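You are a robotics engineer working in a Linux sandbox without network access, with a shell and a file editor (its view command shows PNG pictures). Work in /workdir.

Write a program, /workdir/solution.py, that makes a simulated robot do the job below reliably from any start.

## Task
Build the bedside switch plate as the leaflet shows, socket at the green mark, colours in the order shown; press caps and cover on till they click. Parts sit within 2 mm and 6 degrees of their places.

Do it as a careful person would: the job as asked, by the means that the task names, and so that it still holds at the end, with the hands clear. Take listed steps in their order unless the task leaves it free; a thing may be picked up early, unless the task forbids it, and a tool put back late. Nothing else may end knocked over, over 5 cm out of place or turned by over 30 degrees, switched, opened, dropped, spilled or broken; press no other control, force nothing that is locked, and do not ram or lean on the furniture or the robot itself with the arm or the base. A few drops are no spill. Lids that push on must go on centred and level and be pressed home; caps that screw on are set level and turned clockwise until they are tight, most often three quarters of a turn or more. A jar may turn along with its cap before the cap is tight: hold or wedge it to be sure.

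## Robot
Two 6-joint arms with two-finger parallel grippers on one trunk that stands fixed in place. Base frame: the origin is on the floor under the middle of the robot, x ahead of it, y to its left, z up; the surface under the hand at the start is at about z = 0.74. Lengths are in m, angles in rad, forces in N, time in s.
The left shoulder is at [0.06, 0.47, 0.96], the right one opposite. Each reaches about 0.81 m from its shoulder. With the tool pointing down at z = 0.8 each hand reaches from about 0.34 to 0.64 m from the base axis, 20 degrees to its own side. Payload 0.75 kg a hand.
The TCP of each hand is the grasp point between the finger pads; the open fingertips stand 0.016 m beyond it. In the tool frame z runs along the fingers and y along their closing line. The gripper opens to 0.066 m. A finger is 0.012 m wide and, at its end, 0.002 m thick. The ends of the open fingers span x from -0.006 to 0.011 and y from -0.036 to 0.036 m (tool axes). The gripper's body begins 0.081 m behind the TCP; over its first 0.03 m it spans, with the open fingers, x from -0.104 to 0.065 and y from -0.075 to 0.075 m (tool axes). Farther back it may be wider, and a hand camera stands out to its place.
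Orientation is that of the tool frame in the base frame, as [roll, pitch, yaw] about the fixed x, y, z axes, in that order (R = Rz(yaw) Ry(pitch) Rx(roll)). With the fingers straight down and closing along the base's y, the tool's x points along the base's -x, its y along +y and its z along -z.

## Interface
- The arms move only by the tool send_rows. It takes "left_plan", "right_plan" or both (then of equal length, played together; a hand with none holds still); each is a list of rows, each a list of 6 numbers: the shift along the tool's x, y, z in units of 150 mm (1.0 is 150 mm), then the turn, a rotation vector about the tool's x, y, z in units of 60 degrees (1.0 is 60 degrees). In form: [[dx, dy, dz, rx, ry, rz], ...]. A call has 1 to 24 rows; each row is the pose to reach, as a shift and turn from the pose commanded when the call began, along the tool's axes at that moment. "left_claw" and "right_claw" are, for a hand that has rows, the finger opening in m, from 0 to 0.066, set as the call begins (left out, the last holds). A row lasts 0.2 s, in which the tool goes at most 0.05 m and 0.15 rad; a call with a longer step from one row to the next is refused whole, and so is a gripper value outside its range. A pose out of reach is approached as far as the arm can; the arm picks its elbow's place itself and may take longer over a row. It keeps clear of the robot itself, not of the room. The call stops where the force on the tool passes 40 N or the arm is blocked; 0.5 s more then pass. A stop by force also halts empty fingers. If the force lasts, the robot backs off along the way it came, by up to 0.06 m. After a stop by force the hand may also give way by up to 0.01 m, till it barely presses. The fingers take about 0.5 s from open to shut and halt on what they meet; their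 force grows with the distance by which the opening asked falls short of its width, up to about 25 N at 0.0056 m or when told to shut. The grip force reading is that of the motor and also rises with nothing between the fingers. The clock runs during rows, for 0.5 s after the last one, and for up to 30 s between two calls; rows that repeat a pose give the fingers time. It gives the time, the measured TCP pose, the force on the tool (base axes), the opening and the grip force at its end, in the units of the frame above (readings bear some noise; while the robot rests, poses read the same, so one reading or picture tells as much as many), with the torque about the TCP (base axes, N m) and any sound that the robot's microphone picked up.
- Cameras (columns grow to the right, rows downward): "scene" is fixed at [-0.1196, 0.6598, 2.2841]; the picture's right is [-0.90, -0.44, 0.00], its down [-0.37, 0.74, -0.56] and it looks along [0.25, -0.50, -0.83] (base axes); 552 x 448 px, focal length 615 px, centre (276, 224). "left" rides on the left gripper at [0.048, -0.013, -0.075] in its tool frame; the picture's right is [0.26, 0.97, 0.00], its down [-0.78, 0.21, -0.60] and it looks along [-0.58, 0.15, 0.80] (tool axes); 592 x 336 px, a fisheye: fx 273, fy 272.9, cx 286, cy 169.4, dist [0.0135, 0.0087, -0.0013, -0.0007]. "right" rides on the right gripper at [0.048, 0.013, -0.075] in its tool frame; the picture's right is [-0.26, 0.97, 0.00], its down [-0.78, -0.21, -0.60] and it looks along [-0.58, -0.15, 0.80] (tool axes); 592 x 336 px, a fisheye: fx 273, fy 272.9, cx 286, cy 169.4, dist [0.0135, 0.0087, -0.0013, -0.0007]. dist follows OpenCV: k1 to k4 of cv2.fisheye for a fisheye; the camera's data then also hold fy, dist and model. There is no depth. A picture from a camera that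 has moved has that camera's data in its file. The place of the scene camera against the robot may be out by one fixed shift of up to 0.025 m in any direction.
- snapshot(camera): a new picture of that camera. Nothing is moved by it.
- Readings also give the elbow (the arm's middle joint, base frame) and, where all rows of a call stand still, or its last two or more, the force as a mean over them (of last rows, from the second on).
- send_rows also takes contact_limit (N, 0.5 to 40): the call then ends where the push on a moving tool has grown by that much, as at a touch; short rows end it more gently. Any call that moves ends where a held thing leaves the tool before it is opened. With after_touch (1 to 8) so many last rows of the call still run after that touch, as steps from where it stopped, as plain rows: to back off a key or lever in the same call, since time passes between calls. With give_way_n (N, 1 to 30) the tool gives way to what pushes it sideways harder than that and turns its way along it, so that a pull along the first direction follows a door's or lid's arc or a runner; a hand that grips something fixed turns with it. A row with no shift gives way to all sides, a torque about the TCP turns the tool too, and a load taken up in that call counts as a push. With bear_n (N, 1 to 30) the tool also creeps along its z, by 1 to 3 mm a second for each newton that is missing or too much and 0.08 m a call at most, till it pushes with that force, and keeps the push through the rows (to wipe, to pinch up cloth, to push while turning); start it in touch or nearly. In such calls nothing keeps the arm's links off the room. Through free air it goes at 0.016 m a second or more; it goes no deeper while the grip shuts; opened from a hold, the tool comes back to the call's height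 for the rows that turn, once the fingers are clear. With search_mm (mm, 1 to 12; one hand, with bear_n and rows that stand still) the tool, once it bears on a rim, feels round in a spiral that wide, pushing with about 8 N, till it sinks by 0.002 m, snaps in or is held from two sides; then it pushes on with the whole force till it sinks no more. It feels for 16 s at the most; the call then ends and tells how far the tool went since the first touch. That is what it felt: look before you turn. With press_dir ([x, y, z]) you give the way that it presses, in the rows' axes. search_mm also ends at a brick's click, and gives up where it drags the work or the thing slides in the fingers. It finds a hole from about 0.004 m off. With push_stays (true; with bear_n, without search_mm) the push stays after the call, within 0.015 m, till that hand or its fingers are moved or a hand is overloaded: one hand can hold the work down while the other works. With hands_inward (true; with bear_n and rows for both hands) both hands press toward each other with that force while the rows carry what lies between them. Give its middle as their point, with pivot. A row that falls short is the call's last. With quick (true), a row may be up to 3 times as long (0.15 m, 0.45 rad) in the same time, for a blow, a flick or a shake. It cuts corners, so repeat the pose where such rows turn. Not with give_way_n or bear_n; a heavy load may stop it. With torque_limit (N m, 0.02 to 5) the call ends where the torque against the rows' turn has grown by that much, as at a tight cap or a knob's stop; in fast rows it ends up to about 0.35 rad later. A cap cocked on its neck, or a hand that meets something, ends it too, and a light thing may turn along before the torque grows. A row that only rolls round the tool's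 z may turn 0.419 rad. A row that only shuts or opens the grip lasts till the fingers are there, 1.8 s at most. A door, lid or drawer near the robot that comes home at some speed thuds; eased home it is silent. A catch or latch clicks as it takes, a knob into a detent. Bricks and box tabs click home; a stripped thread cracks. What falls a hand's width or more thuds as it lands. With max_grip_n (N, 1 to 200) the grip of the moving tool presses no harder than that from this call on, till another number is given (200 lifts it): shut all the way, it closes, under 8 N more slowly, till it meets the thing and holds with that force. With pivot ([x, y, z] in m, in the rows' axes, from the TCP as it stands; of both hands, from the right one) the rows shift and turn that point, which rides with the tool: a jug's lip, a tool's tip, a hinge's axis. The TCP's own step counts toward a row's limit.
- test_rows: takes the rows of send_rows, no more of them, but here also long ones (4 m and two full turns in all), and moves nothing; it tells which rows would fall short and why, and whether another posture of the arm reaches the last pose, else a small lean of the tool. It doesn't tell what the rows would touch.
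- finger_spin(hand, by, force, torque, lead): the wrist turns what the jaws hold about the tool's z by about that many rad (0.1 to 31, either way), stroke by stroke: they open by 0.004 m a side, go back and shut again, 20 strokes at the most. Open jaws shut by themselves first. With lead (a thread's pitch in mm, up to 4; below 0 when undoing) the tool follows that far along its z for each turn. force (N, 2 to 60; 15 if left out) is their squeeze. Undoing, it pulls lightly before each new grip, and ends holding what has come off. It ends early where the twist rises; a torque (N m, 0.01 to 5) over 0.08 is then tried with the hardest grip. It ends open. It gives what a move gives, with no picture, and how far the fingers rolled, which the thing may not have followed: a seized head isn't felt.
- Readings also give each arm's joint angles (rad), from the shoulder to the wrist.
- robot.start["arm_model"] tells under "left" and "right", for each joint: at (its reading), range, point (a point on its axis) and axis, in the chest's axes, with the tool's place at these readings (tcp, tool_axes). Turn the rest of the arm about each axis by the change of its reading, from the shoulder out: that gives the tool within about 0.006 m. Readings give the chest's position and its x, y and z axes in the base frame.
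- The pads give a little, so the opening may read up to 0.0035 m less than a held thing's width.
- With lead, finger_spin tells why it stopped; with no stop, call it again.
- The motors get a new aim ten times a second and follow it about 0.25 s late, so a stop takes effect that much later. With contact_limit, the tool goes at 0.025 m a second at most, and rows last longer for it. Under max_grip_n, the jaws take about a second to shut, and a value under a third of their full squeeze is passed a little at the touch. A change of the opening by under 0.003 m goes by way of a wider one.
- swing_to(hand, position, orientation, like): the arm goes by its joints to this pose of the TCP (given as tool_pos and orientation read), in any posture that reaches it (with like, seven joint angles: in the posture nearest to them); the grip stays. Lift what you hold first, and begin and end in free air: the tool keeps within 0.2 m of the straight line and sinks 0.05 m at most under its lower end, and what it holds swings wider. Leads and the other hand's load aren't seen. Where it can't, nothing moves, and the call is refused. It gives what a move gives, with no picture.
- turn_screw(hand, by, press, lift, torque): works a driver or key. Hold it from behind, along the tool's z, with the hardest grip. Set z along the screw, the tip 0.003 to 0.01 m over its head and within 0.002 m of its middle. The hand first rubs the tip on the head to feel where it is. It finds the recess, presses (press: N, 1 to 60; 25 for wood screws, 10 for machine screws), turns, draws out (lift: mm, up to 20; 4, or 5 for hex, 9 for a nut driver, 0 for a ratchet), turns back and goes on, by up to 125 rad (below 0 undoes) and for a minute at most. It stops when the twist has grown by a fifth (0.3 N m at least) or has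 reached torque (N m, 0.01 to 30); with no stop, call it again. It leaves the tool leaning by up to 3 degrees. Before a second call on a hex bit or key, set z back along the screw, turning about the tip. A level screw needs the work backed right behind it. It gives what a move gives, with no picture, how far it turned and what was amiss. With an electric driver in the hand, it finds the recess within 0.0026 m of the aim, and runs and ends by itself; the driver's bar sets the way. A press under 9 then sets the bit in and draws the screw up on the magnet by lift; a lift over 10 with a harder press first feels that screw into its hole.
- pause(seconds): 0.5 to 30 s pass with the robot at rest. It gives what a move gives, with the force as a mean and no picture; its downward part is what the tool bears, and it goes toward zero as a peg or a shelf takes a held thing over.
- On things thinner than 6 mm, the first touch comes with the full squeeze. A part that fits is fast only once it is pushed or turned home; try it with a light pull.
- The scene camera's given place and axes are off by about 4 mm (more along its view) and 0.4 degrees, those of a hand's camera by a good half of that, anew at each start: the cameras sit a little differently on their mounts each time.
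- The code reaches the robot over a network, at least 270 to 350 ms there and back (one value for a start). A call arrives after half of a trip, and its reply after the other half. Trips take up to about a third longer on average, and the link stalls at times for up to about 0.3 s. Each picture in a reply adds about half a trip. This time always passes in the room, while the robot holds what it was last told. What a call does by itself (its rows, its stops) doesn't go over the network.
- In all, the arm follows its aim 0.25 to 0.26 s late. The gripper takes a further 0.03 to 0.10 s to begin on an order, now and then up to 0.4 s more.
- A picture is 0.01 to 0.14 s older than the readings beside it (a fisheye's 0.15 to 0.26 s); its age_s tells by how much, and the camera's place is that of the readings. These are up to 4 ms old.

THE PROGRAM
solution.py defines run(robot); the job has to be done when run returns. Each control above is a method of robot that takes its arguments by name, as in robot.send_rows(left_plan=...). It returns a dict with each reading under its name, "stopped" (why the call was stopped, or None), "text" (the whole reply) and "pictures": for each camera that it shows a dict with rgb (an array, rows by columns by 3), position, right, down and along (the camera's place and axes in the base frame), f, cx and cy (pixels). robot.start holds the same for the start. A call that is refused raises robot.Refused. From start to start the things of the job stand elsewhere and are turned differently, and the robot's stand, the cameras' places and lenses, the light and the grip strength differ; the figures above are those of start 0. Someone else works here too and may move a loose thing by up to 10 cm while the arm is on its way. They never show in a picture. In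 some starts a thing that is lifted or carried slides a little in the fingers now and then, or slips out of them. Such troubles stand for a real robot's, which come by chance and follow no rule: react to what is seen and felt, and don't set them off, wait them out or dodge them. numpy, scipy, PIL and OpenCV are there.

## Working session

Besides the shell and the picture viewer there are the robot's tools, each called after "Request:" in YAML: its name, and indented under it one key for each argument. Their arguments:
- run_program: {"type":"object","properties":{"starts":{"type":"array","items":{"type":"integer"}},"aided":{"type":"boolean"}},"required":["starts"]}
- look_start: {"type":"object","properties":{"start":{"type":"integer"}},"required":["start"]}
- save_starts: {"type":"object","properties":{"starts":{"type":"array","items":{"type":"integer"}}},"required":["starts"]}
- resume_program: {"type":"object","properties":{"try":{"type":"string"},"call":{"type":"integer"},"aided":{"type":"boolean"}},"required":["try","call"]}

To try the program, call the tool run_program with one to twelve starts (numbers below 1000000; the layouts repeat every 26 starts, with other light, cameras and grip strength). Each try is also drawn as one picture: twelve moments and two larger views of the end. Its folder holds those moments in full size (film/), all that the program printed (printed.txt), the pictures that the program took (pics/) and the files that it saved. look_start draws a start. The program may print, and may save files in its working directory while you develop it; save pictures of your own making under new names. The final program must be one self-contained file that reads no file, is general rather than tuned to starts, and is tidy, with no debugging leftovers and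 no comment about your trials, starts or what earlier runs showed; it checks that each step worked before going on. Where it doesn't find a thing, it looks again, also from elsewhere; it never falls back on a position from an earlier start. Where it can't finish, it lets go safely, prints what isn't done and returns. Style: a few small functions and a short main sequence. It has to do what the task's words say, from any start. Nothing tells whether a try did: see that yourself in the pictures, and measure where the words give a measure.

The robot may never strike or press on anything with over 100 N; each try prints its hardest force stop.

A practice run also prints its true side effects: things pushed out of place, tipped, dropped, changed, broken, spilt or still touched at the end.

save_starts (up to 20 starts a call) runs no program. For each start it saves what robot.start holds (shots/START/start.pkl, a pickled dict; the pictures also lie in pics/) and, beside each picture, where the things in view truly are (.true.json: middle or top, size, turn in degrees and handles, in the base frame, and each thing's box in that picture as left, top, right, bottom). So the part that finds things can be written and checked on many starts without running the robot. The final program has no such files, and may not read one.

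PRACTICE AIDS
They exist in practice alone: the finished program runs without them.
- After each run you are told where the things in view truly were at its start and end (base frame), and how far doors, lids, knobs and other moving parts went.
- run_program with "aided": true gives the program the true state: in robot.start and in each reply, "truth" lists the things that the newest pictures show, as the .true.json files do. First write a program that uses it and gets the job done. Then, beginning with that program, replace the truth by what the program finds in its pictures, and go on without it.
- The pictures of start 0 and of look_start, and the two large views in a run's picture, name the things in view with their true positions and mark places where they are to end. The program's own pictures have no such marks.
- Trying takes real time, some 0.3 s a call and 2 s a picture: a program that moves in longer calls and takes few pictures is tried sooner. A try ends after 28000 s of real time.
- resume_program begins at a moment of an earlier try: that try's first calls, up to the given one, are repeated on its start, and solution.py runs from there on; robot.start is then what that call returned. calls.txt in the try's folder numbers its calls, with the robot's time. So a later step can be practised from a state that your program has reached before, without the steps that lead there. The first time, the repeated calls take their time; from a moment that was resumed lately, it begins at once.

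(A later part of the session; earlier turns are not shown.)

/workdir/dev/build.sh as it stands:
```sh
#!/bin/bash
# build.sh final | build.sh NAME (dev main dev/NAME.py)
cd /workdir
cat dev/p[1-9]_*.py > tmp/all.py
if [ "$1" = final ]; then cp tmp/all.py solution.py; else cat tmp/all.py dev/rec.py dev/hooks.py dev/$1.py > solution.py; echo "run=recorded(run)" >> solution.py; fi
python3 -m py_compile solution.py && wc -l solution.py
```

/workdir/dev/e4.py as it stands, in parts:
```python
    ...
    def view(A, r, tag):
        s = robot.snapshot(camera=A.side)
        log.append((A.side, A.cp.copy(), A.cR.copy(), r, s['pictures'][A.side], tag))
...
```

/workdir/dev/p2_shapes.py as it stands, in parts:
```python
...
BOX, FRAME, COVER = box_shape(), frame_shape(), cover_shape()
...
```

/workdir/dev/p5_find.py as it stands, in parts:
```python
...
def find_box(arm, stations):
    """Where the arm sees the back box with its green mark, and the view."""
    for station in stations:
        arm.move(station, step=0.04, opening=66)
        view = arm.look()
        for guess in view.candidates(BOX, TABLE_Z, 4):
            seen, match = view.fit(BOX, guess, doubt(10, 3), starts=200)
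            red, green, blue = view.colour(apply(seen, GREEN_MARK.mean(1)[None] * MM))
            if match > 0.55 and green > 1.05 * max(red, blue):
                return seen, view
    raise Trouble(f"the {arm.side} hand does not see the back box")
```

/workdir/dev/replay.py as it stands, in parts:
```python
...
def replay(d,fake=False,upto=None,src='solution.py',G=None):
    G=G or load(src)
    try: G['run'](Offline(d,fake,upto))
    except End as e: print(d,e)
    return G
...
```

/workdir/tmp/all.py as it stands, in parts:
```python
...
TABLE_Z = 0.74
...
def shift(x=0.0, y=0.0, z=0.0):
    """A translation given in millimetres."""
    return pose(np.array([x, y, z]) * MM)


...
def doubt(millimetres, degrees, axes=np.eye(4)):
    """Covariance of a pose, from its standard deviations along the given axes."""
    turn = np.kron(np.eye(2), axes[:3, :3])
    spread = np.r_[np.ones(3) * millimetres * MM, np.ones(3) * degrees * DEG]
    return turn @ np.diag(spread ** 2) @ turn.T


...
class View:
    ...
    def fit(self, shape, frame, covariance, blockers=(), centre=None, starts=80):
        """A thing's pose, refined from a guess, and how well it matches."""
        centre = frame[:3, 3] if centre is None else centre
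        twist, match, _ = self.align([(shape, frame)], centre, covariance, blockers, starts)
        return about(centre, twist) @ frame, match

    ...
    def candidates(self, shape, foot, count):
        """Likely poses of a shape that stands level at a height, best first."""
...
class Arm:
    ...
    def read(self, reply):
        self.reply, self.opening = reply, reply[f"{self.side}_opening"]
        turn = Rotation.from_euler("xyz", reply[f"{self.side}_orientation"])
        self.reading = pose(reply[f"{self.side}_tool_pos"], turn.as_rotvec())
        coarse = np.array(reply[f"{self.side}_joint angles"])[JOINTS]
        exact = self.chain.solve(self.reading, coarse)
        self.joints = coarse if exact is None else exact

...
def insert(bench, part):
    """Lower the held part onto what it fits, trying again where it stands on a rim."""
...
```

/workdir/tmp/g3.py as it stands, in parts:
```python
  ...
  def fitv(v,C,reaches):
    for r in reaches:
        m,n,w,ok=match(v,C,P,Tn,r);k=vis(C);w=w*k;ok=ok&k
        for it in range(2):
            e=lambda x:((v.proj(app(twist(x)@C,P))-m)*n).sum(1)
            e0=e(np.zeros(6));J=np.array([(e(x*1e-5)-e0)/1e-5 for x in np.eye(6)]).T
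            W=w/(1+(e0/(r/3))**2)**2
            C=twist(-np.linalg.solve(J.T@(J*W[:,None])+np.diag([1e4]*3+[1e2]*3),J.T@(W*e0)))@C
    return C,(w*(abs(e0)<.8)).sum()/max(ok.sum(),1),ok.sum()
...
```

```bash
cd /workdir && cat dev/rec.py dev/hooks.py dev/m3.py dev/replay.py tmp/v.sh tmp/t9.py tmp/t8.py
```

```text
# ---- dev only: recorder
import pickle, traceback, time, os
U=np.r_[[1e3]*3,[57.3]*3]
def fmt(v,n=1): return '['+' '.join(f'{a:.{n}f}' for a in np.ravel(v))+']'
LOGL=[]
def log(*a):
    LOGL.append(f'{len(REC.calls):4d} '+' '.join(str(x) for x in a))
class Rec:
    def __init__(s,robot):
        s.robot=robot; s.start=robot.start; s.Refused=robot.Refused; s.calls=[]
    def __getattr__(s,name):
        def call(**kw):
            r=getattr(s.robot,name)(**kw)
            d=dict(r); d['pictures']={c:{k:v for k,v in p.items() if k!='rgb'} for c,p in (r.get('pictures') or {}).items()}
            s.calls.append((name,kw,d))
            ex=[l for l in r['text'].split('\n') if l.strip() and not l.startswith(('left_','right_','chest','t:','left joints allow','right joints allow'))]
            if name!='snapshot' and ex: log('TEXT',ex)
            return r
        return call
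    def dump(s):
        pickle.dump((s.start,s.calls),open('log.pkl','wb')); open('dev.txt','w').write('\n'.join(LOGL)+'\n')
def recorded(main):
    def run(robot):
        global REC
        REC=Rec(robot)
        try: main(REC)
        except Exception as e: log(traceback.format_exc()); print('EXC',repr(e)[:150])
        if type(robot).__name__!='Offline': REC.dump()
    return run
def _wrap(cls,name,fn):
    orig=getattr(cls,name)
    setattr(cls,name,lambda s,*a,**k: fn(orig,s,*a,**k))
def _cal(o,s,view,lm,*a,**k):
    t=s.tool; m=o(s,view,lm,*a,**k); log('cal',s.side,'%.2f'%m,fmt(gap(t,s.tool)*U),fmt(s.error*1e3,0)); return m
_wrap(Arm,'calibrate',_cal)
def _move(o,s,*t,**k):
    r=o(s,*t,**k); log('move',s.side[0],fmt(t[-1][:3,3]*1e3),'miss',fmt(gap(t[-1],s.tool)*U),'F',fmt(s.reply[s.side+'_contact_force'],0),'o%.1f'%(s.opening*1e3)); return r
_wrap(Arm,'move',_move)
VIEWS=[]
def _look(o,s,*a,**k):
    off=type(REC.robot).__name__=='Offline'
    if off: s.read(REC.robot.sync())
    v=o(s,*a,**k); v.n=REC.robot.i if off else len(REC.calls); v.side=s.side
    if type(REC.robot).__name__=='Offline': VIEWS.append(v)
    return v
_wrap(Arm,'look',_look)
def _align(o,s,things,centre,cov,blockers=(),*a,**k):
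    r=o(s,things,centre,cov,blockers,*a,**k); M=about(centre,r[0])
    s.__dict__.setdefault('fits',[]).append(([(sh,M@f) for sh,f in things],list(blockers),s.camera,r[1],r[0])); return r
_wrap(View,'align',_align)

def _fn(name,fn):
    orig=globals()[name]; globals()[name]=lambda *a,**k: fn(orig,*a,**k)
LAST={}
def _fit(o,s,shape,frame,*a,**k):
    r=o(s,shape,frame,*a,**k); LAST['fit']='%.2f '%r[1]+fmt(gap(np.eye(4),inv(frame)@r[0])*U); return r
_wrap(View,'fit',_fit)
def _after(name):
    def f(o,*a,**k):
        try: return o(*a,**k)
        finally: log(name,LAST.get('fit'))
    return f
for n in ('locate','track','check_seated'): _fn(n,_after(n))
def _pick(o,b,arm,part,hold,width):
    log('PICK',part.name,arm.side,fmt(gap(np.eye(4),part.pose)*U,0),'z',fmt(hold[:3,2],2),width); return o(b,arm,part,hold,width)
_fn('pick',_pick)
def _survey(o,b,*a,**k):
    t=time.time(); r=o(b,*a,**k); log('SURVEY','%.0fs'%(time.time()-t),'; '.join(p.name[:8]+fmt(gap(np.eye(4),p.pose)[[0,1,5]]*U[[0,1,5]],0) for p in b.parts if p.pose is not None and not p.seated)); return r
_fn('survey',_survey)
def _tr(o,s,*a):
    log('TROUBLE',*a); o(s,*a)
_wrap(Trouble,'__init__',_tr)
def run(robot):
    global B
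    B=bench=Bench(robot);R=B.right
    calibrate(bench)
    survey(bench,bench.left);survey(bench,bench.right)
    for part in bench.parts[:-1]:
        for i in range(3):
            try:
                fit_part(bench,part);break
            except Trouble as e:
                if 'no longer' in str(e): continue
                if 'not sit' in str(e): part.seated=True;break
                raise
    part=bench.parts[-1];seat=B.box@part.seat
    fetch(bench,part)
    B.travel(R,raised(seat@inv(R.held),38));track(B,R)
    for h in (28,22,17,13,9):
        R.move(raised(seat@inv(R.held),h),step=.003,free=h>20);track(B,R)
    let_go(R,5);B.look(R)
    for d in (4,9,14,18):
        R.move(seat@grip(0,0,28),opening=62);R.move(seat@grip(0,0,10-d),step=.004,free=False)
        if 'snap' in R.reply['text']: break
    R.move(seat@grip(0,0,50));B.look(R)
    R.move(B.box@grip(0,-80,80,AWAY,20*DEG));B.look(R)
# usage: from replay import *; G=replay('runs/008_start0')  -> globals of the program, with VIEWS, LOGL
import os; os.environ['OMP_NUM_THREADS']='1'; os.environ['OPENBLAS_NUM_THREADS']='1'
import pickle,glob,cv2,numpy as np,sys,json
from scipy.spatial.transform import Rotation
if os.path.exists('/workdir/tmp/a.png'): os.remove('/workdir/tmp/a.png')
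class End(BaseException): pass
class Offline:
    offline=True
    class Refused(Exception): pass
    def __init__(s,d,fake,upto):
        s.start,s.log=pickle.load(open(d+'/log.pkl','rb')); s.d=d; s.i=0; s.fake=fake; s.last=dict(s.start); s.pics=dict(s.start['pictures']); s.aim={}
        s.files=sorted((f for f in glob.glob(d+'/pics/*.png') if '/000_' not in f),key=lambda f:int(f.split('/')[-1].split('_')[0]))
        if upto: s.log=s.log[:upto]
    def sync(s):
        while s.i<len(s.log) and s.log[s.i][0]!='snapshot': s.last=dict(s.log[s.i][2]); s.i+=1
        return s.last
    def __getattr__(s,name):
        def call(**kw):
            for sd in ('left','right'):
                if kw.get('hand')==sd and name=='swing_to': s.aim[sd]=(np.array(kw['position']),Rotation.from_euler('xyz',kw['orientation']))
                if sd+'_plan' in kw:
                    p,R=s.aim[sd]; r=np.array(kw[sd+'_plan'][-1]); s.aim[sd]=(p+R.apply(r[:3]*.15),R*Rotation.from_rotvec(r[3:]*np.pi/3))
            if s.i<len(s.log) and s.log[s.i][0]==name:
                r=s.log[s.i][2]; s.i+=1
                for c,p in r['pictures'].items(): p['rgb']=cv2.imread(s.files.pop(0))[:,:,::-1].copy()
                if name!='snapshot': s.last=dict(r)
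                return r
            if s.i<len(s.log) and name!='snapshot': return dict(s.last,stopped=None)
            if not s.fake: raise End(f'end at {s.i}/{len(s.log)}')
            s.log=[]
            if name=='snapshot':
                c=kw['camera']; p=dict(s.pics[c]); R=Rotation.from_euler('xyz',s.last[c+'_orientation'])*Rotation.from_euler('xyz',s.start[c+'_orientation']).inv()
                p['position']=R.apply(np.subtract(p['position'],s.start[c+'_tool_pos']))+s.last[c+'_tool_pos']
                for k in ('right','down','along'): p[k]=R.apply(p[k])
                return {'pictures':{c:p},'text':''}
            for sd,(p,R) in s.aim.items(): s.last[sd+'_tool_pos']=p; s.last[sd+'_orientation']=R.as_euler('xyz')
            return dict(s.last)
        return call
def load(src='solution.py'):
    G={'__name__':'__main__'}; exec(compile(open(src).read(),src,'exec'),G); exec(open('dev/dbg.py').read(),G); return G
def replay(d,fake=False,upto=None,src='solution.py',G=None):
    G=G or load(src)
    try: G['run'](Offline(d,fake,upto))
    except End as e: print(d,e)
    return G
def show(G,views,nc=3,sc=1.0,crop=None,fn='/workdir/tmp/a.png',sel=slice(-3,None),gamma=.7):
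    ims=[]
    for v in views:
        fits=getattr(v,'fits',[])[sel]
        groups=[([(sh,v.camera@np.linalg.inv(f[2])@p) for sh,p in f[0]],[(sh,v.camera@np.linalg.inv(f[2])@p) for sh,p in f[1]]) for f in fits]
        ims.append(G['draw'](v,groups,sc,crop,text=f'{v.n} '+' '.join('%.2f'%f[3] for f in fits),gamma=gamma))
    G['montage'](ims,nc,fn)
#!/bin/bash
sed -E 's/(cal [a-z]+ [0-9.]+ \[[^]]*\]).*/\1/; s/-?\b0\.0\b/0/g; s/\b0\././g' $1/dev.txt | grep -E '^ *[0-9]+ ' | cut -c1-${2:-200}
import sys;sys.path.insert(0,'dev')
from replay import *
G=load();globals().update(G)
S=pickle.load(open('shots/0/start.pkl','rb'));M=inv(rpose(S,'right'))@ppose(S['pictures']['right'])
ims=[]
for d in sorted(glob.glob('runs/00[89]_*')):
    f=sorted(glob.glob(d+'/pics/*right.png'))[1];p=json.load(open(f[:-3]+'json'));p['rgb']=cv2.imread(f)[:,:,::-1]
    v=View(p,ppose(p));v.mask_fingers(v.camera@inv(M),.066)
    g=v.candidates(BOX,.74,1)[0];R=[]
    for k in range(4):
        a,m=v.fit(BOX,g@shift(*np.random.randn(2)*2),doubt(10,3),starts=200);b,m2=v.fit(BOX,a,doubt(6,2),starts=200);R+=[(m,m2)]
    print(d[5:],fmt(R,2),fmt(gap(g,b)*U))
import sys;sys.path.insert(0,'dev')
from replay import *
for s in sys.argv[1:]:
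  G=replay(f'runs/009_start{s}',src='tmp/sol_m1.py');V=G['VIEWS'];T=G['REC'].start['truth']
  G=load();globals().update(G)
  import time
  for v in V: v.__class__=G['View']
  for p in {p.name:p for p in leaflet()}.values():
    t=time.time();vs=V[3:7] if p.clicks else V[9:];S=sightings(vs,p)
    tr=[t_ for t_ in T if p.name in t_['name']]
    print(p.name[:8],'%.0fs'%(time.time()-t),' '.join(('+' if any(norm(f[:2,3]-q['centre'][:2])<.018 and abs(yaw_of(f)/DEG-q['yaw'])<8 for q in tr) else fmt(gap(np.eye(4),f)[[0,1,5]]*U[[0,1,5]],0))+'%.2f'%judge(vs,p,f)[0] for f in S[:8]),end=' | ')
  print()
```

```bash
cd /workdir; cat dev/dbg.py; time python3 tmp/t9.py
```

```text
np.set_printoptions(precision=2, suppress=True, linewidth=220)
U=np.r_[[1e3]*3,[57.3]*3]
def rpose(r,sd): return pose(r[sd+'_tool_pos'],Rotation.from_euler('xyz',r[sd+'_orientation']).as_rotvec())
def ppose(p): return pose(p['position'],Rotation.from_matrix(np.array([p['right'],p['down'],p['along']]).T).as_rotvec())
def fmt(v,n=1): return '['+' '.join(f'{a:.{n}f}' for a in np.ravel(v))+']'
def draw(v,groups,sc=2,crop=None,mask=False,text='',gamma=0.7):
    im=cv2.resize(v.image[:,:,::-1],None,fx=sc,fy=sc,interpolation=cv2.INTER_CUBIC).clip(0,255)
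    im=((im/255.)**gamma*255).astype(np.uint8)
    if mask:
        m=cv2.resize(v.free,im.shape[1::-1])<.5;im[m,0]=np.minimum(im[m,0].astype(int)+70,255)
    for g,c in zip(groups,[(0,0,255),(0,255,0),(255,255,0),(255,0,255)]*20):
        P,_=v.visible(*g)
        for u in (v.project(P)+.5)*sc-.5: cv2.circle(im,(int(round(u[0])),int(round(u[1]))),1 if sc>=1.5 else 0,c,-1)
    im=im[::-1,::-1]
    if crop: im=im[int(crop[1]*sc):int(crop[3]*sc),int(crop[0]*sc):int(crop[2]*sc)]
    im=im.copy();cv2.putText(im,text,(4,14),0,.45,(0,255,255))
    return im
def montage(ims,nc,fn='/workdir/tmp/a.png'):
    h=max(i.shape[0] for i in ims);w=max(i.shape[1] for i in ims);nr=-(-len(ims)//nc)
    M=np.zeros((nr*h,nc*w,3),np.uint8)
    for k,i in enumerate(ims): M[k//nc*h:k//nc*h+i.shape[0],k%nc*w:k%nc*w+i.shape[1]]=i
    cv2.imwrite(fn,M)
008_start0 [0.83 0.83 0.83 0.83 0.68 0.83 0.83 0.83] [1.2 0.5 -4.4 1.5 2.4 -0.9]
008_start1 [0.84 0.84 0.84 0.84 0.65 0.65 0.84 0.84] [3.1 0.6 -2.3 -0.8 0.3 1.0]
008_start2 [0.78 0.78 0.68 0.78 0.64 0.64 0.62 0.62] [3.6 -2.0 0.6 -0.8 1.5 -1.3]
008_start3 [0.77 0.77 0.77 0.77 0.77 0.77 0.77 0.77] [3.7 -0.4 -1.0 -0.6 -1.9 -0.4]
008_start4 [0.84 0.84 0.84 0.84 0.65 0.84 0.84 0.84] [4.5 -0.0 -4.8 -1.2 -0.1 -1.2]
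008_start5 [0.81 0.81 0.80 0.80 0.80 0.81 0.81 0.81] [3.2 0.5 -1.6 0.9 1.7 -0.9]
008_start6 [0.80 0.80 0.80 0.80 0.80 0.81 0.80 0.80] [7.1 -0.6 -4.6 -1.2 -2.6 -1.7]
008_start7 [0.61 0.81 0.81 0.81 0.63 0.81 0.65 0.81] [4.7 0.0 -5.9 1.4 0.2 -0.2]
008_start8 [0.78 0.78 0.78 0.78 0.59 0.58 0.78 0.78] [8.6 0.7 -5.1 0.1 -3.5 -3.0]
008_start9 [0.62 0.78 0.78 0.78 0.78 0.78 0.78 0.79] [4.1 -2.3 -5.9 -1.8 -0.6 -1.7]
009_start10 [0.69 0.69 0.66 0.66 0.83 0.83 0.83 0.83] [5.0 -0.1 -2.9 -0.9 -0.6 -1.1]
009_start11 [0.83 0.83 0.83 0.83 0.83 0.83 0.83 0.83] [7.2 0.9 -4.4 0.5 -2.7 -0.9]
009_start12 [0.76 0.76 0.76 0.76 0.76 0.76 0.76 0.76] [5.3 -2.2 -2.7 -2.3 -3.3 -2.0]
009_start14 [0.81 0.81 0.81 0.81 0.81 0.81 0.81 0.81] [2.0 1.4 -6.0 4.2 2.6 2.3]
009_start16 [0.68 0.67 0.68 0.67 0.68 0.84 0.68 0.67] [3.6 22.3 -1.3 -3.1 -1.1 -1.5]
real	0m9.155s
user	0m9.136s
sys	0m0.109s
```

View /workdir/start0/pics/000_scene.png

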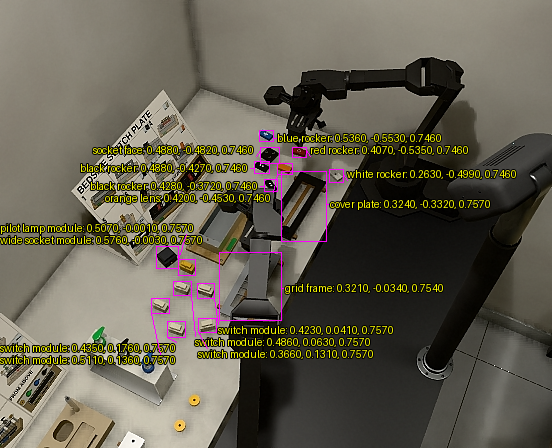

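```bash
cd /workdir && python3 - <<'E'
import re
s=open('dev/p5_find.py').read()
s=s.replace("""        for guess in view.candidates(BOX, TABLE_Z, 4):
            seen, match = view.fit(BOX, guess, doubt(10, 3), starts=200)
""","""        for seen in view.candidates(BOX, TABLE_Z, 4):
            for wide in (14, 5):
                seen, match = max((view.fit(BOX, seen @ shift(x, y), doubt(0.7 * wide, 3), starts=150)
                                   for x in (-wide, 0, wide) for y in (-wide, 0, wide)), key=lambda fit: fit[1])
""")
open('dev/p5_find.py','w').write(s)
s=open('tmp/t9.py').read()
s=s.replace("""        a,m=v.fit(BOX,g@shift(*np.random.randn(2)*2),doubt(10,3),starts=200);b,m2=v.fit(BOX,a,doubt(6,2),starts=200);R+=[(m,m2)]""","""        b=g@shift(*np.random.randn(2)*2)
        for wide in (14,5):
            b,m=max((v.fit(BOX, b @ shift(x, y), doubt(0.7 * wide, 3), starts=150) for x in (-wide, 0, wide) for y in (-wide, 0, wide)), key=lambda fit: fit[1]);R+=[m]""").replace("range(4)","range(2)")
open('tmp/t9.py','w').write(s)
E
dev/build.sh m3; time python3 tmp/t9.py
```

```text
1004 solution.py
008_start0 [0.83 0.83 0.83 0.83] [1.2 0.5 -4.4 1.5 2.4 -0.9]
008_start1 [0.84 0.84 0.84 0.84] [3.1 0.6 -2.2 -0.8 0.3 1.0]
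008_start2 [0.78 0.78 0.78 0.78] [5.4 -2.2 2.1 -1.6 -3.3 -1.6]
008_start3 [0.77 0.77 0.77 0.77] [3.8 -0.5 -1.0 -0.6 -1.9 -0.4]
008_start4 [0.84 0.84 0.84 0.84] [4.5 -0.0 -4.8 -1.2 -0.1 -1.2]
008_start5 [0.80 0.81 0.81 0.81] [3.2 0.5 -1.6 0.9 1.7 -0.9]
008_start6 [0.80 0.81 0.81 0.81] [7.1 -0.6 -4.6 -1.2 -2.7 -1.7]
008_start7 [0.81 0.81 0.81 0.81] [4.7 0.1 -5.9 1.4 0.2 -0.2]
008_start8 [0.78 0.78 0.78 0.78] [8.6 0.7 -5.1 0.1 -3.5 -3.0]
008_start9 [0.79 0.79 0.79 0.79] [4.1 -2.3 -5.9 -1.8 -0.7 -1.7]
009_start10 [0.83 0.83 0.83 0.83] [5.0 -0.1 -2.9 -0.9 -0.6 -1.1]
009_start11 [0.83 0.83 0.83 0.83] [7.2 0.9 -4.4 0.5 -2.7 -0.9]
009_start12 [0.76 0.76 0.76 0.76] [5.3 -2.2 -2.7 -2.3 -3.3 -2.0]
009_start14 [0.81 0.81 0.81 0.81] [2.0 1.4 -6.0 4.2 2.6 2.3]
009_start16 [0.72 0.84 0.84 0.84] [3.8 -2.4 0.3 -3.1 -1.1 -1.5]
real	0m20.565s
user	0m20.646s
sys	0m0.097s
```

```bash
cd /workdir && cat > tmp/d1.py <<'E'
import sys;sys.path.insert(0,'dev')
from replay import *
G=replay(sys.argv[1],fake=True,upto=int(sys.argv[2]) if len(sys.argv)>2 else None)
print('\n'.join(l[:230] for l in G['LOGL'] if ' move ' not in l or 'Trace' in l)[-5000:])
print(G['LOGL'][-1])
E
time python3 tmp/d1.py runs/009_start16; cat dev/m1.py
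```

```text
EXC KeyError('left')
   5 cal right 1.00 [-3.3 11.4 5.4 3.3 0.9 -0.0] [2 -5 -4 56 -11 -4 2 -0 1]
   5 cal right 0.84 [0.0 -0.0 -0.3 0.0 0.0 0.0] [2 -5 -4 56 -11 -4 2 -0 1]
   7 cal right 0.83 [-1.9 0.3 -1.8 -0.1 -0.3 0.2] [3 -1 -5 51 -18 -5 -2 -0 1]
   9 cal right 0.85 [0.4 -3.0 -0.9 0.1 -0.1 0.1] [-2 7 -16 51 -18 -11 -5 -2 1]
  12 Traceback (most recent call last):
  File "solution.py", line 933, in run
    try: main(REC)
         ~~~~^^^^^
  File "solution.py", line 983, in run
    calibrate(bench)
    ~~~~~~~~~^^^^^^^
  File "solution.py", line 721, 
  12 Traceback (most recent call last):
  File "solution.py", line 933, in run
    try: main(REC)
         ~~~~^^^^^
  File "solution.py", line 983, in run
    calibrate(bench)
    ~~~~~~~~~^^^^^^^
  File "solution.py", line 721, in calibrate
    seen, view = find_box(left, [grip(x, y, 950, 150 * DEG, lean * DEG)
                 ~~~~~~~~^^^^^^^^^^^^^^^^^^^^^^^^^^^^^^^^^^^^^^^^^^^^^^
                                 for x, y, lean in ((395, -40, 20), (385, -70, 30), (440, -30, 30))])
                                 ^^^^^^^^^^^^^^^^^^^^^^^^^^^^^^^^^^^^^^^^^^^^^^^^^^^^^^^^^^^^^^^^^^^^
  File "solution.py", line 638, in find_box
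    view = arm.look()
  File "solution.py", line 939, in <lambda>
    setattr(cls,name,lambda s,*a,**k: fn(orig,s,*a,**k))
                                      ~~^^^^^^^^^^^^^^^
  File "solution.py", line 950, in _look
    v=o(s,*a,**k); v.n=REC.robot.i if off else len(REC.calls); v.side=s.side
  File "solution.py", line 545, in look
    picture = self.robot.snapshot(camera=self.side)["pictures"][self.side]
              ~~~~~~~~~~~~~~~~~~~~~~~~~~~~~~~~~~~~~~~~~~~~~~~~~^^^^^^^^^^^
KeyError: 'left'

def find_box(arm,stations):
    for station in stations:
        arm.move(station,step=0.04)
        view=arm.look()
        for guess in view.candidates(BOX,(0.48,-0.19),0.25,3,3*MM):
            seen,match=view.fit(BOX,guess,doubt(10,3),starts=200)
            c=view.colour(apply(seen,GREEN_MARK.mean(1)[None]*MM))
            log('box',match,c,fmt(gap(np.eye(4),seen)*U))
            if match>0.42 and c[1]>1.1*max(c[0],c[2]): return view,seen
    raise Trouble('no box')
def run(robot):
    L,R=Arm(robot,'left'),Arm(robot,'right')
    L.anchor();R.anchor()
    L.move(grip(300,130,960,np.pi),step=0.04)
    view,seen=find_box(R,[grip(445,-190,960,np.pi),grip(420,-160,990,np.pi)])
    level=about(R.tool[:3,3]+(0,0,.2),np.r_[0,0,0,np.cross(seen[:3,2],(0,0,1))])@seen
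    box=pose((*level[:2,3],TABLE_Z),(0,0,yaw_of(level)))
    print('box',fmt(gap(np.eye(4),box)*U))
    marks=[(BOX,box)]
    R.calibrate(view,marks,seen=seen);R.calibrate(view,marks)
    for st in (box@grip(0,-60,120,-np.pi/2),box@grip(90,0,110,0)):
        R.move(st,step=0.04);R.look(marks)
    for x in (560,470,380,290):
        R.move(grip(x,-460,920,np.pi),step=0.04);R.look(marks)
    view,seen=find_box(L,[grip(395,-40,950,150*DEG,20*DEG),grip(385,-60,970,150*DEG,30*DEG)])
    L.calibrate(view,marks,seen=seen);L.calibrate(view,marks)
    for st in (grip(400,30,860,110*DEG),grip(320,80,930,np.pi),grip(410,80,930,np.pi),grip(480,80,930,np.pi,10*DEG),grip(530,80,930,np.pi,20*DEG)):
        L.move(st,step=0.04);L.look(marks)
real	0m1.290s
user	0m1.236s
sys	0m0.056s
```

Request:
run_program:
  starts: [0,3]
  aided: true

```text
start 0: the program ran to its end; ended at 563 s after 332 calls; force stops 0; side effects: sw face is still touched; picture: runs/011_start0/film.png
truly, at the start (base frame, m): grid frame middle [0.321, -0.034, 0.754], turned -89.0 degrees; wide socket module middle [0.576, -0.003, 0.757], turned -110.0 degrees; pilot lamp module middle [0.507, -0.001, 0.757], turned -91.0 degrees; switch module middle [0.486, 0.063, 0.757], turned -85.0 degrees; switch module middle [0.423, 0.041, 0.757], turned -85.0 degrees; switch module middle [0.435, 0.176, 0.757], turned -83.0 degrees; switch module middle [0.366, 0.131, 0.757], turned -49.0 degrees; switch module middle [0.511, 0.136, 0.757], turned -89.0 degrees; socket face middle [0.488, -0.482, 0.746], turned -101.0 degrees; orange lens middle [0.42, -0.453, 0.746], turned -91.0 degrees; red rocker middle [0.407, -0.535, 0.746], turned -84.0 degrees; black rocker middle [0.488, -0.427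, 0.746], turned -97.0 degrees; white rocker middle [0.263, -0.499, 0.746], turned -116.0 degrees; blue rocker middle [0.536, -0.553, 0.746], turned -100.0 degrees; black rocker middle [0.428, -0.372, 0.746], turned -124.0 degrees; cover plate middle [0.324, -0.332, 0.757], turned -92.0 degrees
truly, at the end (base frame, m): grid frame middle [0.485, -0.19, 0.794], turned -90.0 degrees; wide socket module middle [0.485, -0.124, 0.79], turned -90.0 degrees; pilot lamp module middle [0.485, -0.267, 0.79], turned -90.0 degrees; switch module middle [0.484, -0.179, 0.79], turned -90.0 degrees; switch module middle [0.485, -0.223, 0.79], turned -90.0 degrees; switch module middle [0.484, -0.157, 0.79], turned -90.0 degrees; switch module middle [0.484, -0.245, 0.79], turned -90.0 degrees; switch module middle [0.484, -0.2, 0.79], turned -90.0 degrees; socket face middle [0.482, -0.123, 0.822], turned -90.0 degrees; orange lens middle [0.42, -0.453, 0.746], turned -91.0 degrees; white rocker middle [0.263, -0.499, 0.746], turned -116.0 degrees; blue rocker middle [0.536, -0.553, 0.746], turned -100.0 degrees; black rocker middle [0.428, -0.372, 0.746], turned -124.0 degrees; cover plate middle [0.324, -0.332, 0.757], turned -92.0 degrees; blue dispenser pump head middle [0.405, 0.32, 0.896], slid to -0.0 (shut 0.0, open 0.011); frame rest middle [0.321, -0.034, 0.746], turned -89.0 degrees
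truly, parts that move: blue dispenser pump head slides from 0 (shut) to 11 (open) mm: -0 at the start, -0 to -0 on the way, -0 at the end
EXC LinAlgError('Matrix is not positive definite')

start 3: the program ran to its end; ended at 115 s after 55 calls; force stops 0; side effects: none; picture: runs/011_start3/film.png
truly, at the start (base frame, m): grid frame middle [0.348, -0.03, 0.754], turned -83.0 degrees; wide socket module middle [0.647, 0.037, 0.757], turned -100.0 degrees; pilot lamp module middle [0.566, 0.025, 0.757], turned -66.0 degrees; switch module middle [0.473, 0.023, 0.757], turned -97.0 degrees; switch module middle [0.575, 0.09, 0.757], turned -104.0 degrees; switch module middle [0.491, 0.117, 0.757], turned -64.0 degrees; switch module middle [0.419, 0.164, 0.757], turned -90.0 degrees; switch module middle [0.541, 0.182, 0.757], turned -88.0 degrees; socket face middle [0.551, -0.466, 0.746], turned -67.0 degrees; orange lens middle [0.449, -0.444, 0.746], turned -81.0 degrees; red rocker middle [0.417, -0.543, 0.746], turned -86.0 degrees; black rocker middle [0.563, -0.372, 0.746], turned -86.0 degrees; white rocker middle [0.333, -0.483, 0.746], turned -83.0 degrees; blue rocker middle [0.516, -0.572, 0.746], turned -110.0 degrees; black rocker middle [0.449, -0.403, 0.746], turned -90.0 degrees; cover plate middle [0.34, -0.329, 0.757], turned -93.0 degrees
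truly, at the end (base frame, m): grid frame middle [0.535, -0.19, 0.794], turned -90.0 degrees; wide socket module middle [0.647, 0.037, 0.757], turned -100.0 degrees; pilot lamp module middle [0.566, 0.025, 0.757], turned -66.0 degrees; switch module middle [0.473, 0.023, 0.757], turned -97.0 degrees; switch module middle [0.575, 0.09, 0.757], turned -104.0 degrees; switch module middle [0.491, 0.117, 0.757], turned -64.0 degrees; switch module middle [0.419, 0.164, 0.757], turned -90.0 degrees; switch module middle [0.541, 0.182, 0.757], turned -88.0 degrees; socket face middle [0.551, -0.466, 0.746], turned -67.0 degrees; orange lens middle [0.449, -0.444, 0.746], turned -81.0 degrees; red rocker middle [0.417, -0.543, 0.746], turned -86.0 degrees; black rocker middle [0.563, -0.372, 0.746], turned -86.0 degrees; white rocker middle [0.333, -0.483, 0.746], turned -83.0 degrees; blue rocker middle [0.516, -0.572, 0.746], turned -110.0 degrees; black rocker middle [0.449, -0.403, 0.746], turned -90.0 degrees; cover plate middle [0.34, -0.329, 0.757], turned -93.0 degrees
EXC Trouble('no hand reaches it')
```

```bash
cd /workdir && tmp/v.sh runs/011_start0 330 | grep -v ' move ' | head -75; echo ...; tmp/v.sh runs/011_start0 160 | tail -32; tail -22 runs/011_start0/dev.txt | grep -v '\^'; tmp/v.sh runs/011_start3 400 | grep -E 'SURVEY|TROUBLE'
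```

```text
   7 cal right 1.00 [9.9 -4.9 3.3 -1.4 -2.8 0]
   7 cal right .74 [0 0 -.3 0 0 0]
   9 cal right .83 [-.8 -2.4 -1.0 .1 -.1 -.1]
  11 cal right .84 [.5 -2.0 -.6 .2 -.1 .1]
  14 cal left 1.00 [9.9 -14.6 3.5 .4 -3.1 -4.4]
  14 cal left .82 [.4 0 -.3 0 0 0]
  16 cal left .83 [1.7 1.1 -1.0 .1 0 .2]
  18 cal left .00 [0 0 0 0 0 0]
  20 cal left .95 [.1 -.9 -.5 -.1 .2 -.1]
  22 cal left .92 [-.5 -.5 1.8 .1 0 .1]
  24 cal left .93 [0 0 1.0 .1 -.1 0]
  26 cal left .00 [0 0 0 0 0 0]
  26 SURVEY 29s grid fra[336 -41 -90]; socket m[592 -17 -112]; switch m[455 167 -84]; switch m[503 52 -88]; switch m[530 125 -90]; switch m[439 31 -86]; switch m[386 122 -51]; lamp mod[522 -13 -93]
  29 cal right .00 [0 0 0 0 0 0]
  31 cal right .96 [-.9 .3 -1.5 -.1 .2 0]
  33 cal right .90 [-1.0 .7 1.3 .1 0 0]
  35 cal right .88 [0 .1 .5 -.1 -.2 0]
  37 cal right .91 [.3 .3 -.4 0 0 0]
  37 SURVEY 40s grid fra[336 -41 -90]; socket m[592 -17 -112]; switch m[455 167 -84]; switch m[503 52 -88]; switch m[530 125 -90]; switch m[439 31 -86]; switch m[386 122 -51]; lamp mod[522 -13 -93]; socket f[489 -497 -104]; red rock[406 -548 -86]; black ro[490 -441 -98]; white ro[265 -508 -119]; blue roc[535 -569 -102]; black ro
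  37 PICK grid frame right [336 -41 753 -0 -0 -90] z [-.00 -.00 -1.00] 46.199999999999996
  39 cal right .77 [.2 1.2 -1.4 0 0 0]
  39 locate .87 [-.3 -1.5 .3 -.2 .2 .2]
  41 cal right .71 [.2 -.2 0 .1 .1 0]
  41 locate .85 [.1 -.1 .1 -.1 .1 0]
  45 cal right .76 [-.3 .1 .3 .1 .1 0]
  45 track .84 [-.1 1.5 .2 -.1 -.2 -.1]
  47 cal right .85 [.2 -.9 .2 -.2 .1 0]
  47 track .87 [.2 -.1 0 0 0 0]
  49 cal right .86 [.2 0 .1 0 0 -.1]
  49 track .87 [.1 -.1 -.2 0 0 0]
  51 cal right .83 [-.2 .1 .1 0 0 0]
  51 track .87 [-.1 .4 0 0 0 -.1]
  57 cal right .86 [0 .1 .1 0 0 0]
  57 check_seated .88 [.1 .6 1.1 -.5 .1 -.1]
  57 PICK socket module left [592 -17 740 -0 0 -112] z [-.00 .64 -.77] 36.2
  60 cal left .79 [-1.3 1.4 .1 .6 -.4 -.2]
  60 locate .71 [-.5 -.7 1.5 .5 .4 -.5]
  62 cal left .87 [.9 -.3 -.9 -.2 .2 .2]
  62 locate .68 [.1 .3 -.5 .4 .1 .5]
  66 cal left .89 [.2 -.6 -.4 -.1 0 .1]
  66 track .73 [0 3.0 .1 .8 0 -.4]
  68 cal left .69 [.8 0 -1.4 .2 .7 .3]
  68 track .64 [.1 .2 .1 0 -.1 .1]
  71 PICK socket module right [390 -27 740 -0 -0 -92] z [.00 -.00 -1.00] 30.0
  74 cal right .69 [.8 -.6 1.0 1.2 0 -.3]
  74 locate .61 [-3.3 -1.8 1.9 -.1 .3 .1]
  76 cal right .74 [-.3 .3 -.1 .4 -.1 .2]
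  76 locate .57 [.1 -.1 -.1 -.2 .4 0]
  80 cal right .75 [.2 0 0 .2 -.1 0]
  80 track .59 [-.5 .1 -.3 0 1.4 -.3]
  82 cal right .75 [-1.1 .6 -.9 -.5 -.1 .2]
  82 track .57 [.8 .4 .2 -.1 -.7 .2]
  84 cal right .73 [-.2 .4 -.3 -.3 -.2 .1]
  84 track .59 [-.2 -.5 .1 .1 .4 0]
  86 cal right .81 [.1 -.1 -.2 -.5 0 0]
  86 track .59 [-.7 .1 -.1 -.1 -.1 .1]
  92 cal right .84 [.2 .3 .2 -.1 .1 0]
  92 check_seated .72 [-.2 .3 .7 -.2 .3 .3]
  92 PICK switch module left [455 167 740 0 0 -84] z [.00 .00 -1.00] 30.0
  95 cal left .81 [.7 1.0 -.5 .1 -.5 0]
  95 locate .77 [1.0 -.6 .3 -.1 -.2 .2]
  97 cal left .81 [.5 -.2 .3 .1 0 0]
  97 locate .75 [.5 .1 -1.0 .1 -.1 .5]
 101 cal left .86 [-.1 .6 .5 .1 0 0]
 101 track .80 [.1 .2 .6 .1 .3 0]
 103 cal left .94 [-1.8 -.4 -1.6 .1 .3 -.3]
 103 track .78 [-.3 .5 -.4 .2 0 -.1]
 106 PICK switch module right [390 -27 740 -0 -0 -92] z [.00 -.00 -1.00] 30.0
 109 cal right .69 [.9 -.8 .4 .8 .3 -.4]
 109 locate .65 [-.5 -1.2 .5 -.1 .5 .7]
 111 cal right .77 [0 .3 .7 .3 .1 .1]
 111 locate .66 [-.1 -.2 1.0 .1 .5 -.3]
 115 cal right .75 [0 -.3 -.1 0 .1 .1]
 115 track .72 [-.3 .2 .2 .1 .4 -.4]
 117 cal right .78 [-1.0 -.9 -.6 -.5 0 .2]
...
 308 move r [491.9 -279.4 845.4] miss [-.6 -.4 -.3 -.2 .2 -.2] F [1 -0 3] o28.9
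 309 cal right .77 [.1 -.2 .1 0 0 0]
 309 track .74 [-.3 -.2 -.4 -.4 1.1 -.5]
 310 move r [491.8 -278.8 835.3] miss [.6 0 -.3 0 .3 0] F [2 -1 6] o28.9
 311 move r [492.4 -278.8 812.3] miss [.9 0 4.6 0 0 0] F [2 -1 15] o28.9
 313 move r [495.3 -278.9 848.9] miss [2.2 1.4 3.1 .1 -.1 -.2] F [0 -0 -8] o38.1
 315 cal right .80 [-.5 .8 -.3 -.1 -.1 -.1]
 315 check_seated .78 [.5 .5 .6 0 -.8 .3]
 315 PICK socket face right [489 -497 740 -0 -0 -104] z [.00 -.00 -1.00] 43.6
 316 move r [489.5 -494.0 814.4] miss [1.1 -1.2 1.5 .1 0 -.1] F [2 0 6] o66.0
 317 cal right .82 [.2 .2 1.1 0 -.1 0]
 317 locate .75 [-1.2 -.4 .1 0 -.2 .4]
 318 move r [489.5 -492.6 779.5] miss [.9 1.1 0 .1 -.1 -.3] F [1 0 5] o53.0
 319 cal right .87 [.2 0 .2 0 0 -.1]
 319 locate .71 [.3 .1 .1 -.1 .3 -.1]
 320 move r [489.5 -493.2 759.6] miss [1.2 1.5 .5 -.1 -.1 -.1] F [4 1 5] o53.0
 322 move r [490.4 -491.5 771.8] miss [1.9 -.8 3.8 -.2 -.3 -.1] F [-2 -1 -8] o42.5
 323 cal right .86 [-.3 -.3 -.3 0 .1 0]
 323 track .70 [-1.2 .2 -.3 -.3 1.3 .2]
 324 move r [496.1 -132.4 850.9] miss [1.4 -.2 -1.4 -.1 .1 .2] F [-17 -13 -0] o42.5
 325 cal right .76 [.6 .4 -1.3 .1 .1 .1]
 325 track .83 [.2 0 -.4 -.5 .4 .1]
 326 move r [496.0 -132.1 839.3] miss [.5 -.5 .2 .1 .2 0] F [18 14 -2] o42.5
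 327 cal right .74 [0 .1 0 0 .1 .1]
 327 track .73 [.3 -.1 .3 -.6 -.6 0]
 328 move r [495.9 -132.1 831.0] miss [-1.4 -.8 -2.1 -.2 0 -.2] F [18 15 -2] o42.5
 329 cal right .79 [.1 -.6 -.1 0 .2 -.1]
 329 track .82 [-.3 .2 0 0 .3 .1]
 330 move r [495.7 -132.2 820.5] miss [-1.3 -.1 5.4 .2 -.2 .1] F [-7 -6 5] o42.5
 331 move r [495.7 -132.2 839.0] miss [-2.8 -.2 -4.1 -.1 .2 .1] F [-1 0 -6] o42.5
 332 track .82 [-.3 .2 0 0 .3 .1]
 332 Traceback (most recent call last):
    setattr(cls,name,lambda s,*a,**k: fn(orig,s,*a,**k))
  File "solution.py", line 941, in _cal
    t=s.tool; m=o(s,view,lm,*a,**k); log('cal',s.side,'%.2f'%m,fmt(gap(t,s.tool)*U),fmt(s.error*1e3,0)); return m
  File "solution.py", line 569, in calibrate
    twist, match, information = view.align(landmarks, tool[:3, 3], effect @ link, blockers)
  File "solution.py", line 939, in <lambda>
    setattr(cls,name,lambda s,*a,**k: fn(orig,s,*a,**k))
  File "solution.py", line 955, in _align
    r=o(s,things,centre,cov,blockers,*a,**k); M=about(centre,r[0])
  File "solution.py", line 324, in align
    scatter = np.random.default_rng(0).normal(size=(starts, 6)) @ np.linalg.cholesky(covariance).T
    r = gufunc(a, signature=signature)
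    raise LinAlgError("Matrix is not positive definite")
numpy.linalg.LinAlgError: Matrix is not positive definite

  24 SURVEY 29s grid fra[345 -21 -85]; socket m[648 37 -102]; switch m[545 186 -90]; switch m[577 91 -106]; switch m[422 170 -92]; switch m[493 121 -66]; switch m[472 27 -99]; lamp mod[565 27 -68]
  35 SURVEY 40s grid fra[345 -21 -85]; socket m[648 37 -102]; switch m[545 186 -90]; switch m[577 91 -106]; switch m[422 170 -92]; switch m[493 121 -66]; switch m[472 27 -99]; lamp mod[565 27 -68]; socket f[536 -468 -68]; red rock[400 -541 -88]; black ro[437 -402 -91]; white ro[322 -481 -85]; blue roc[498 -572 -112]; black ro[551 -373 -87]; orange l[435 -442 -82]; cover pl[333 -326 -94]
  55 TROUBLE no hand reaches it
```

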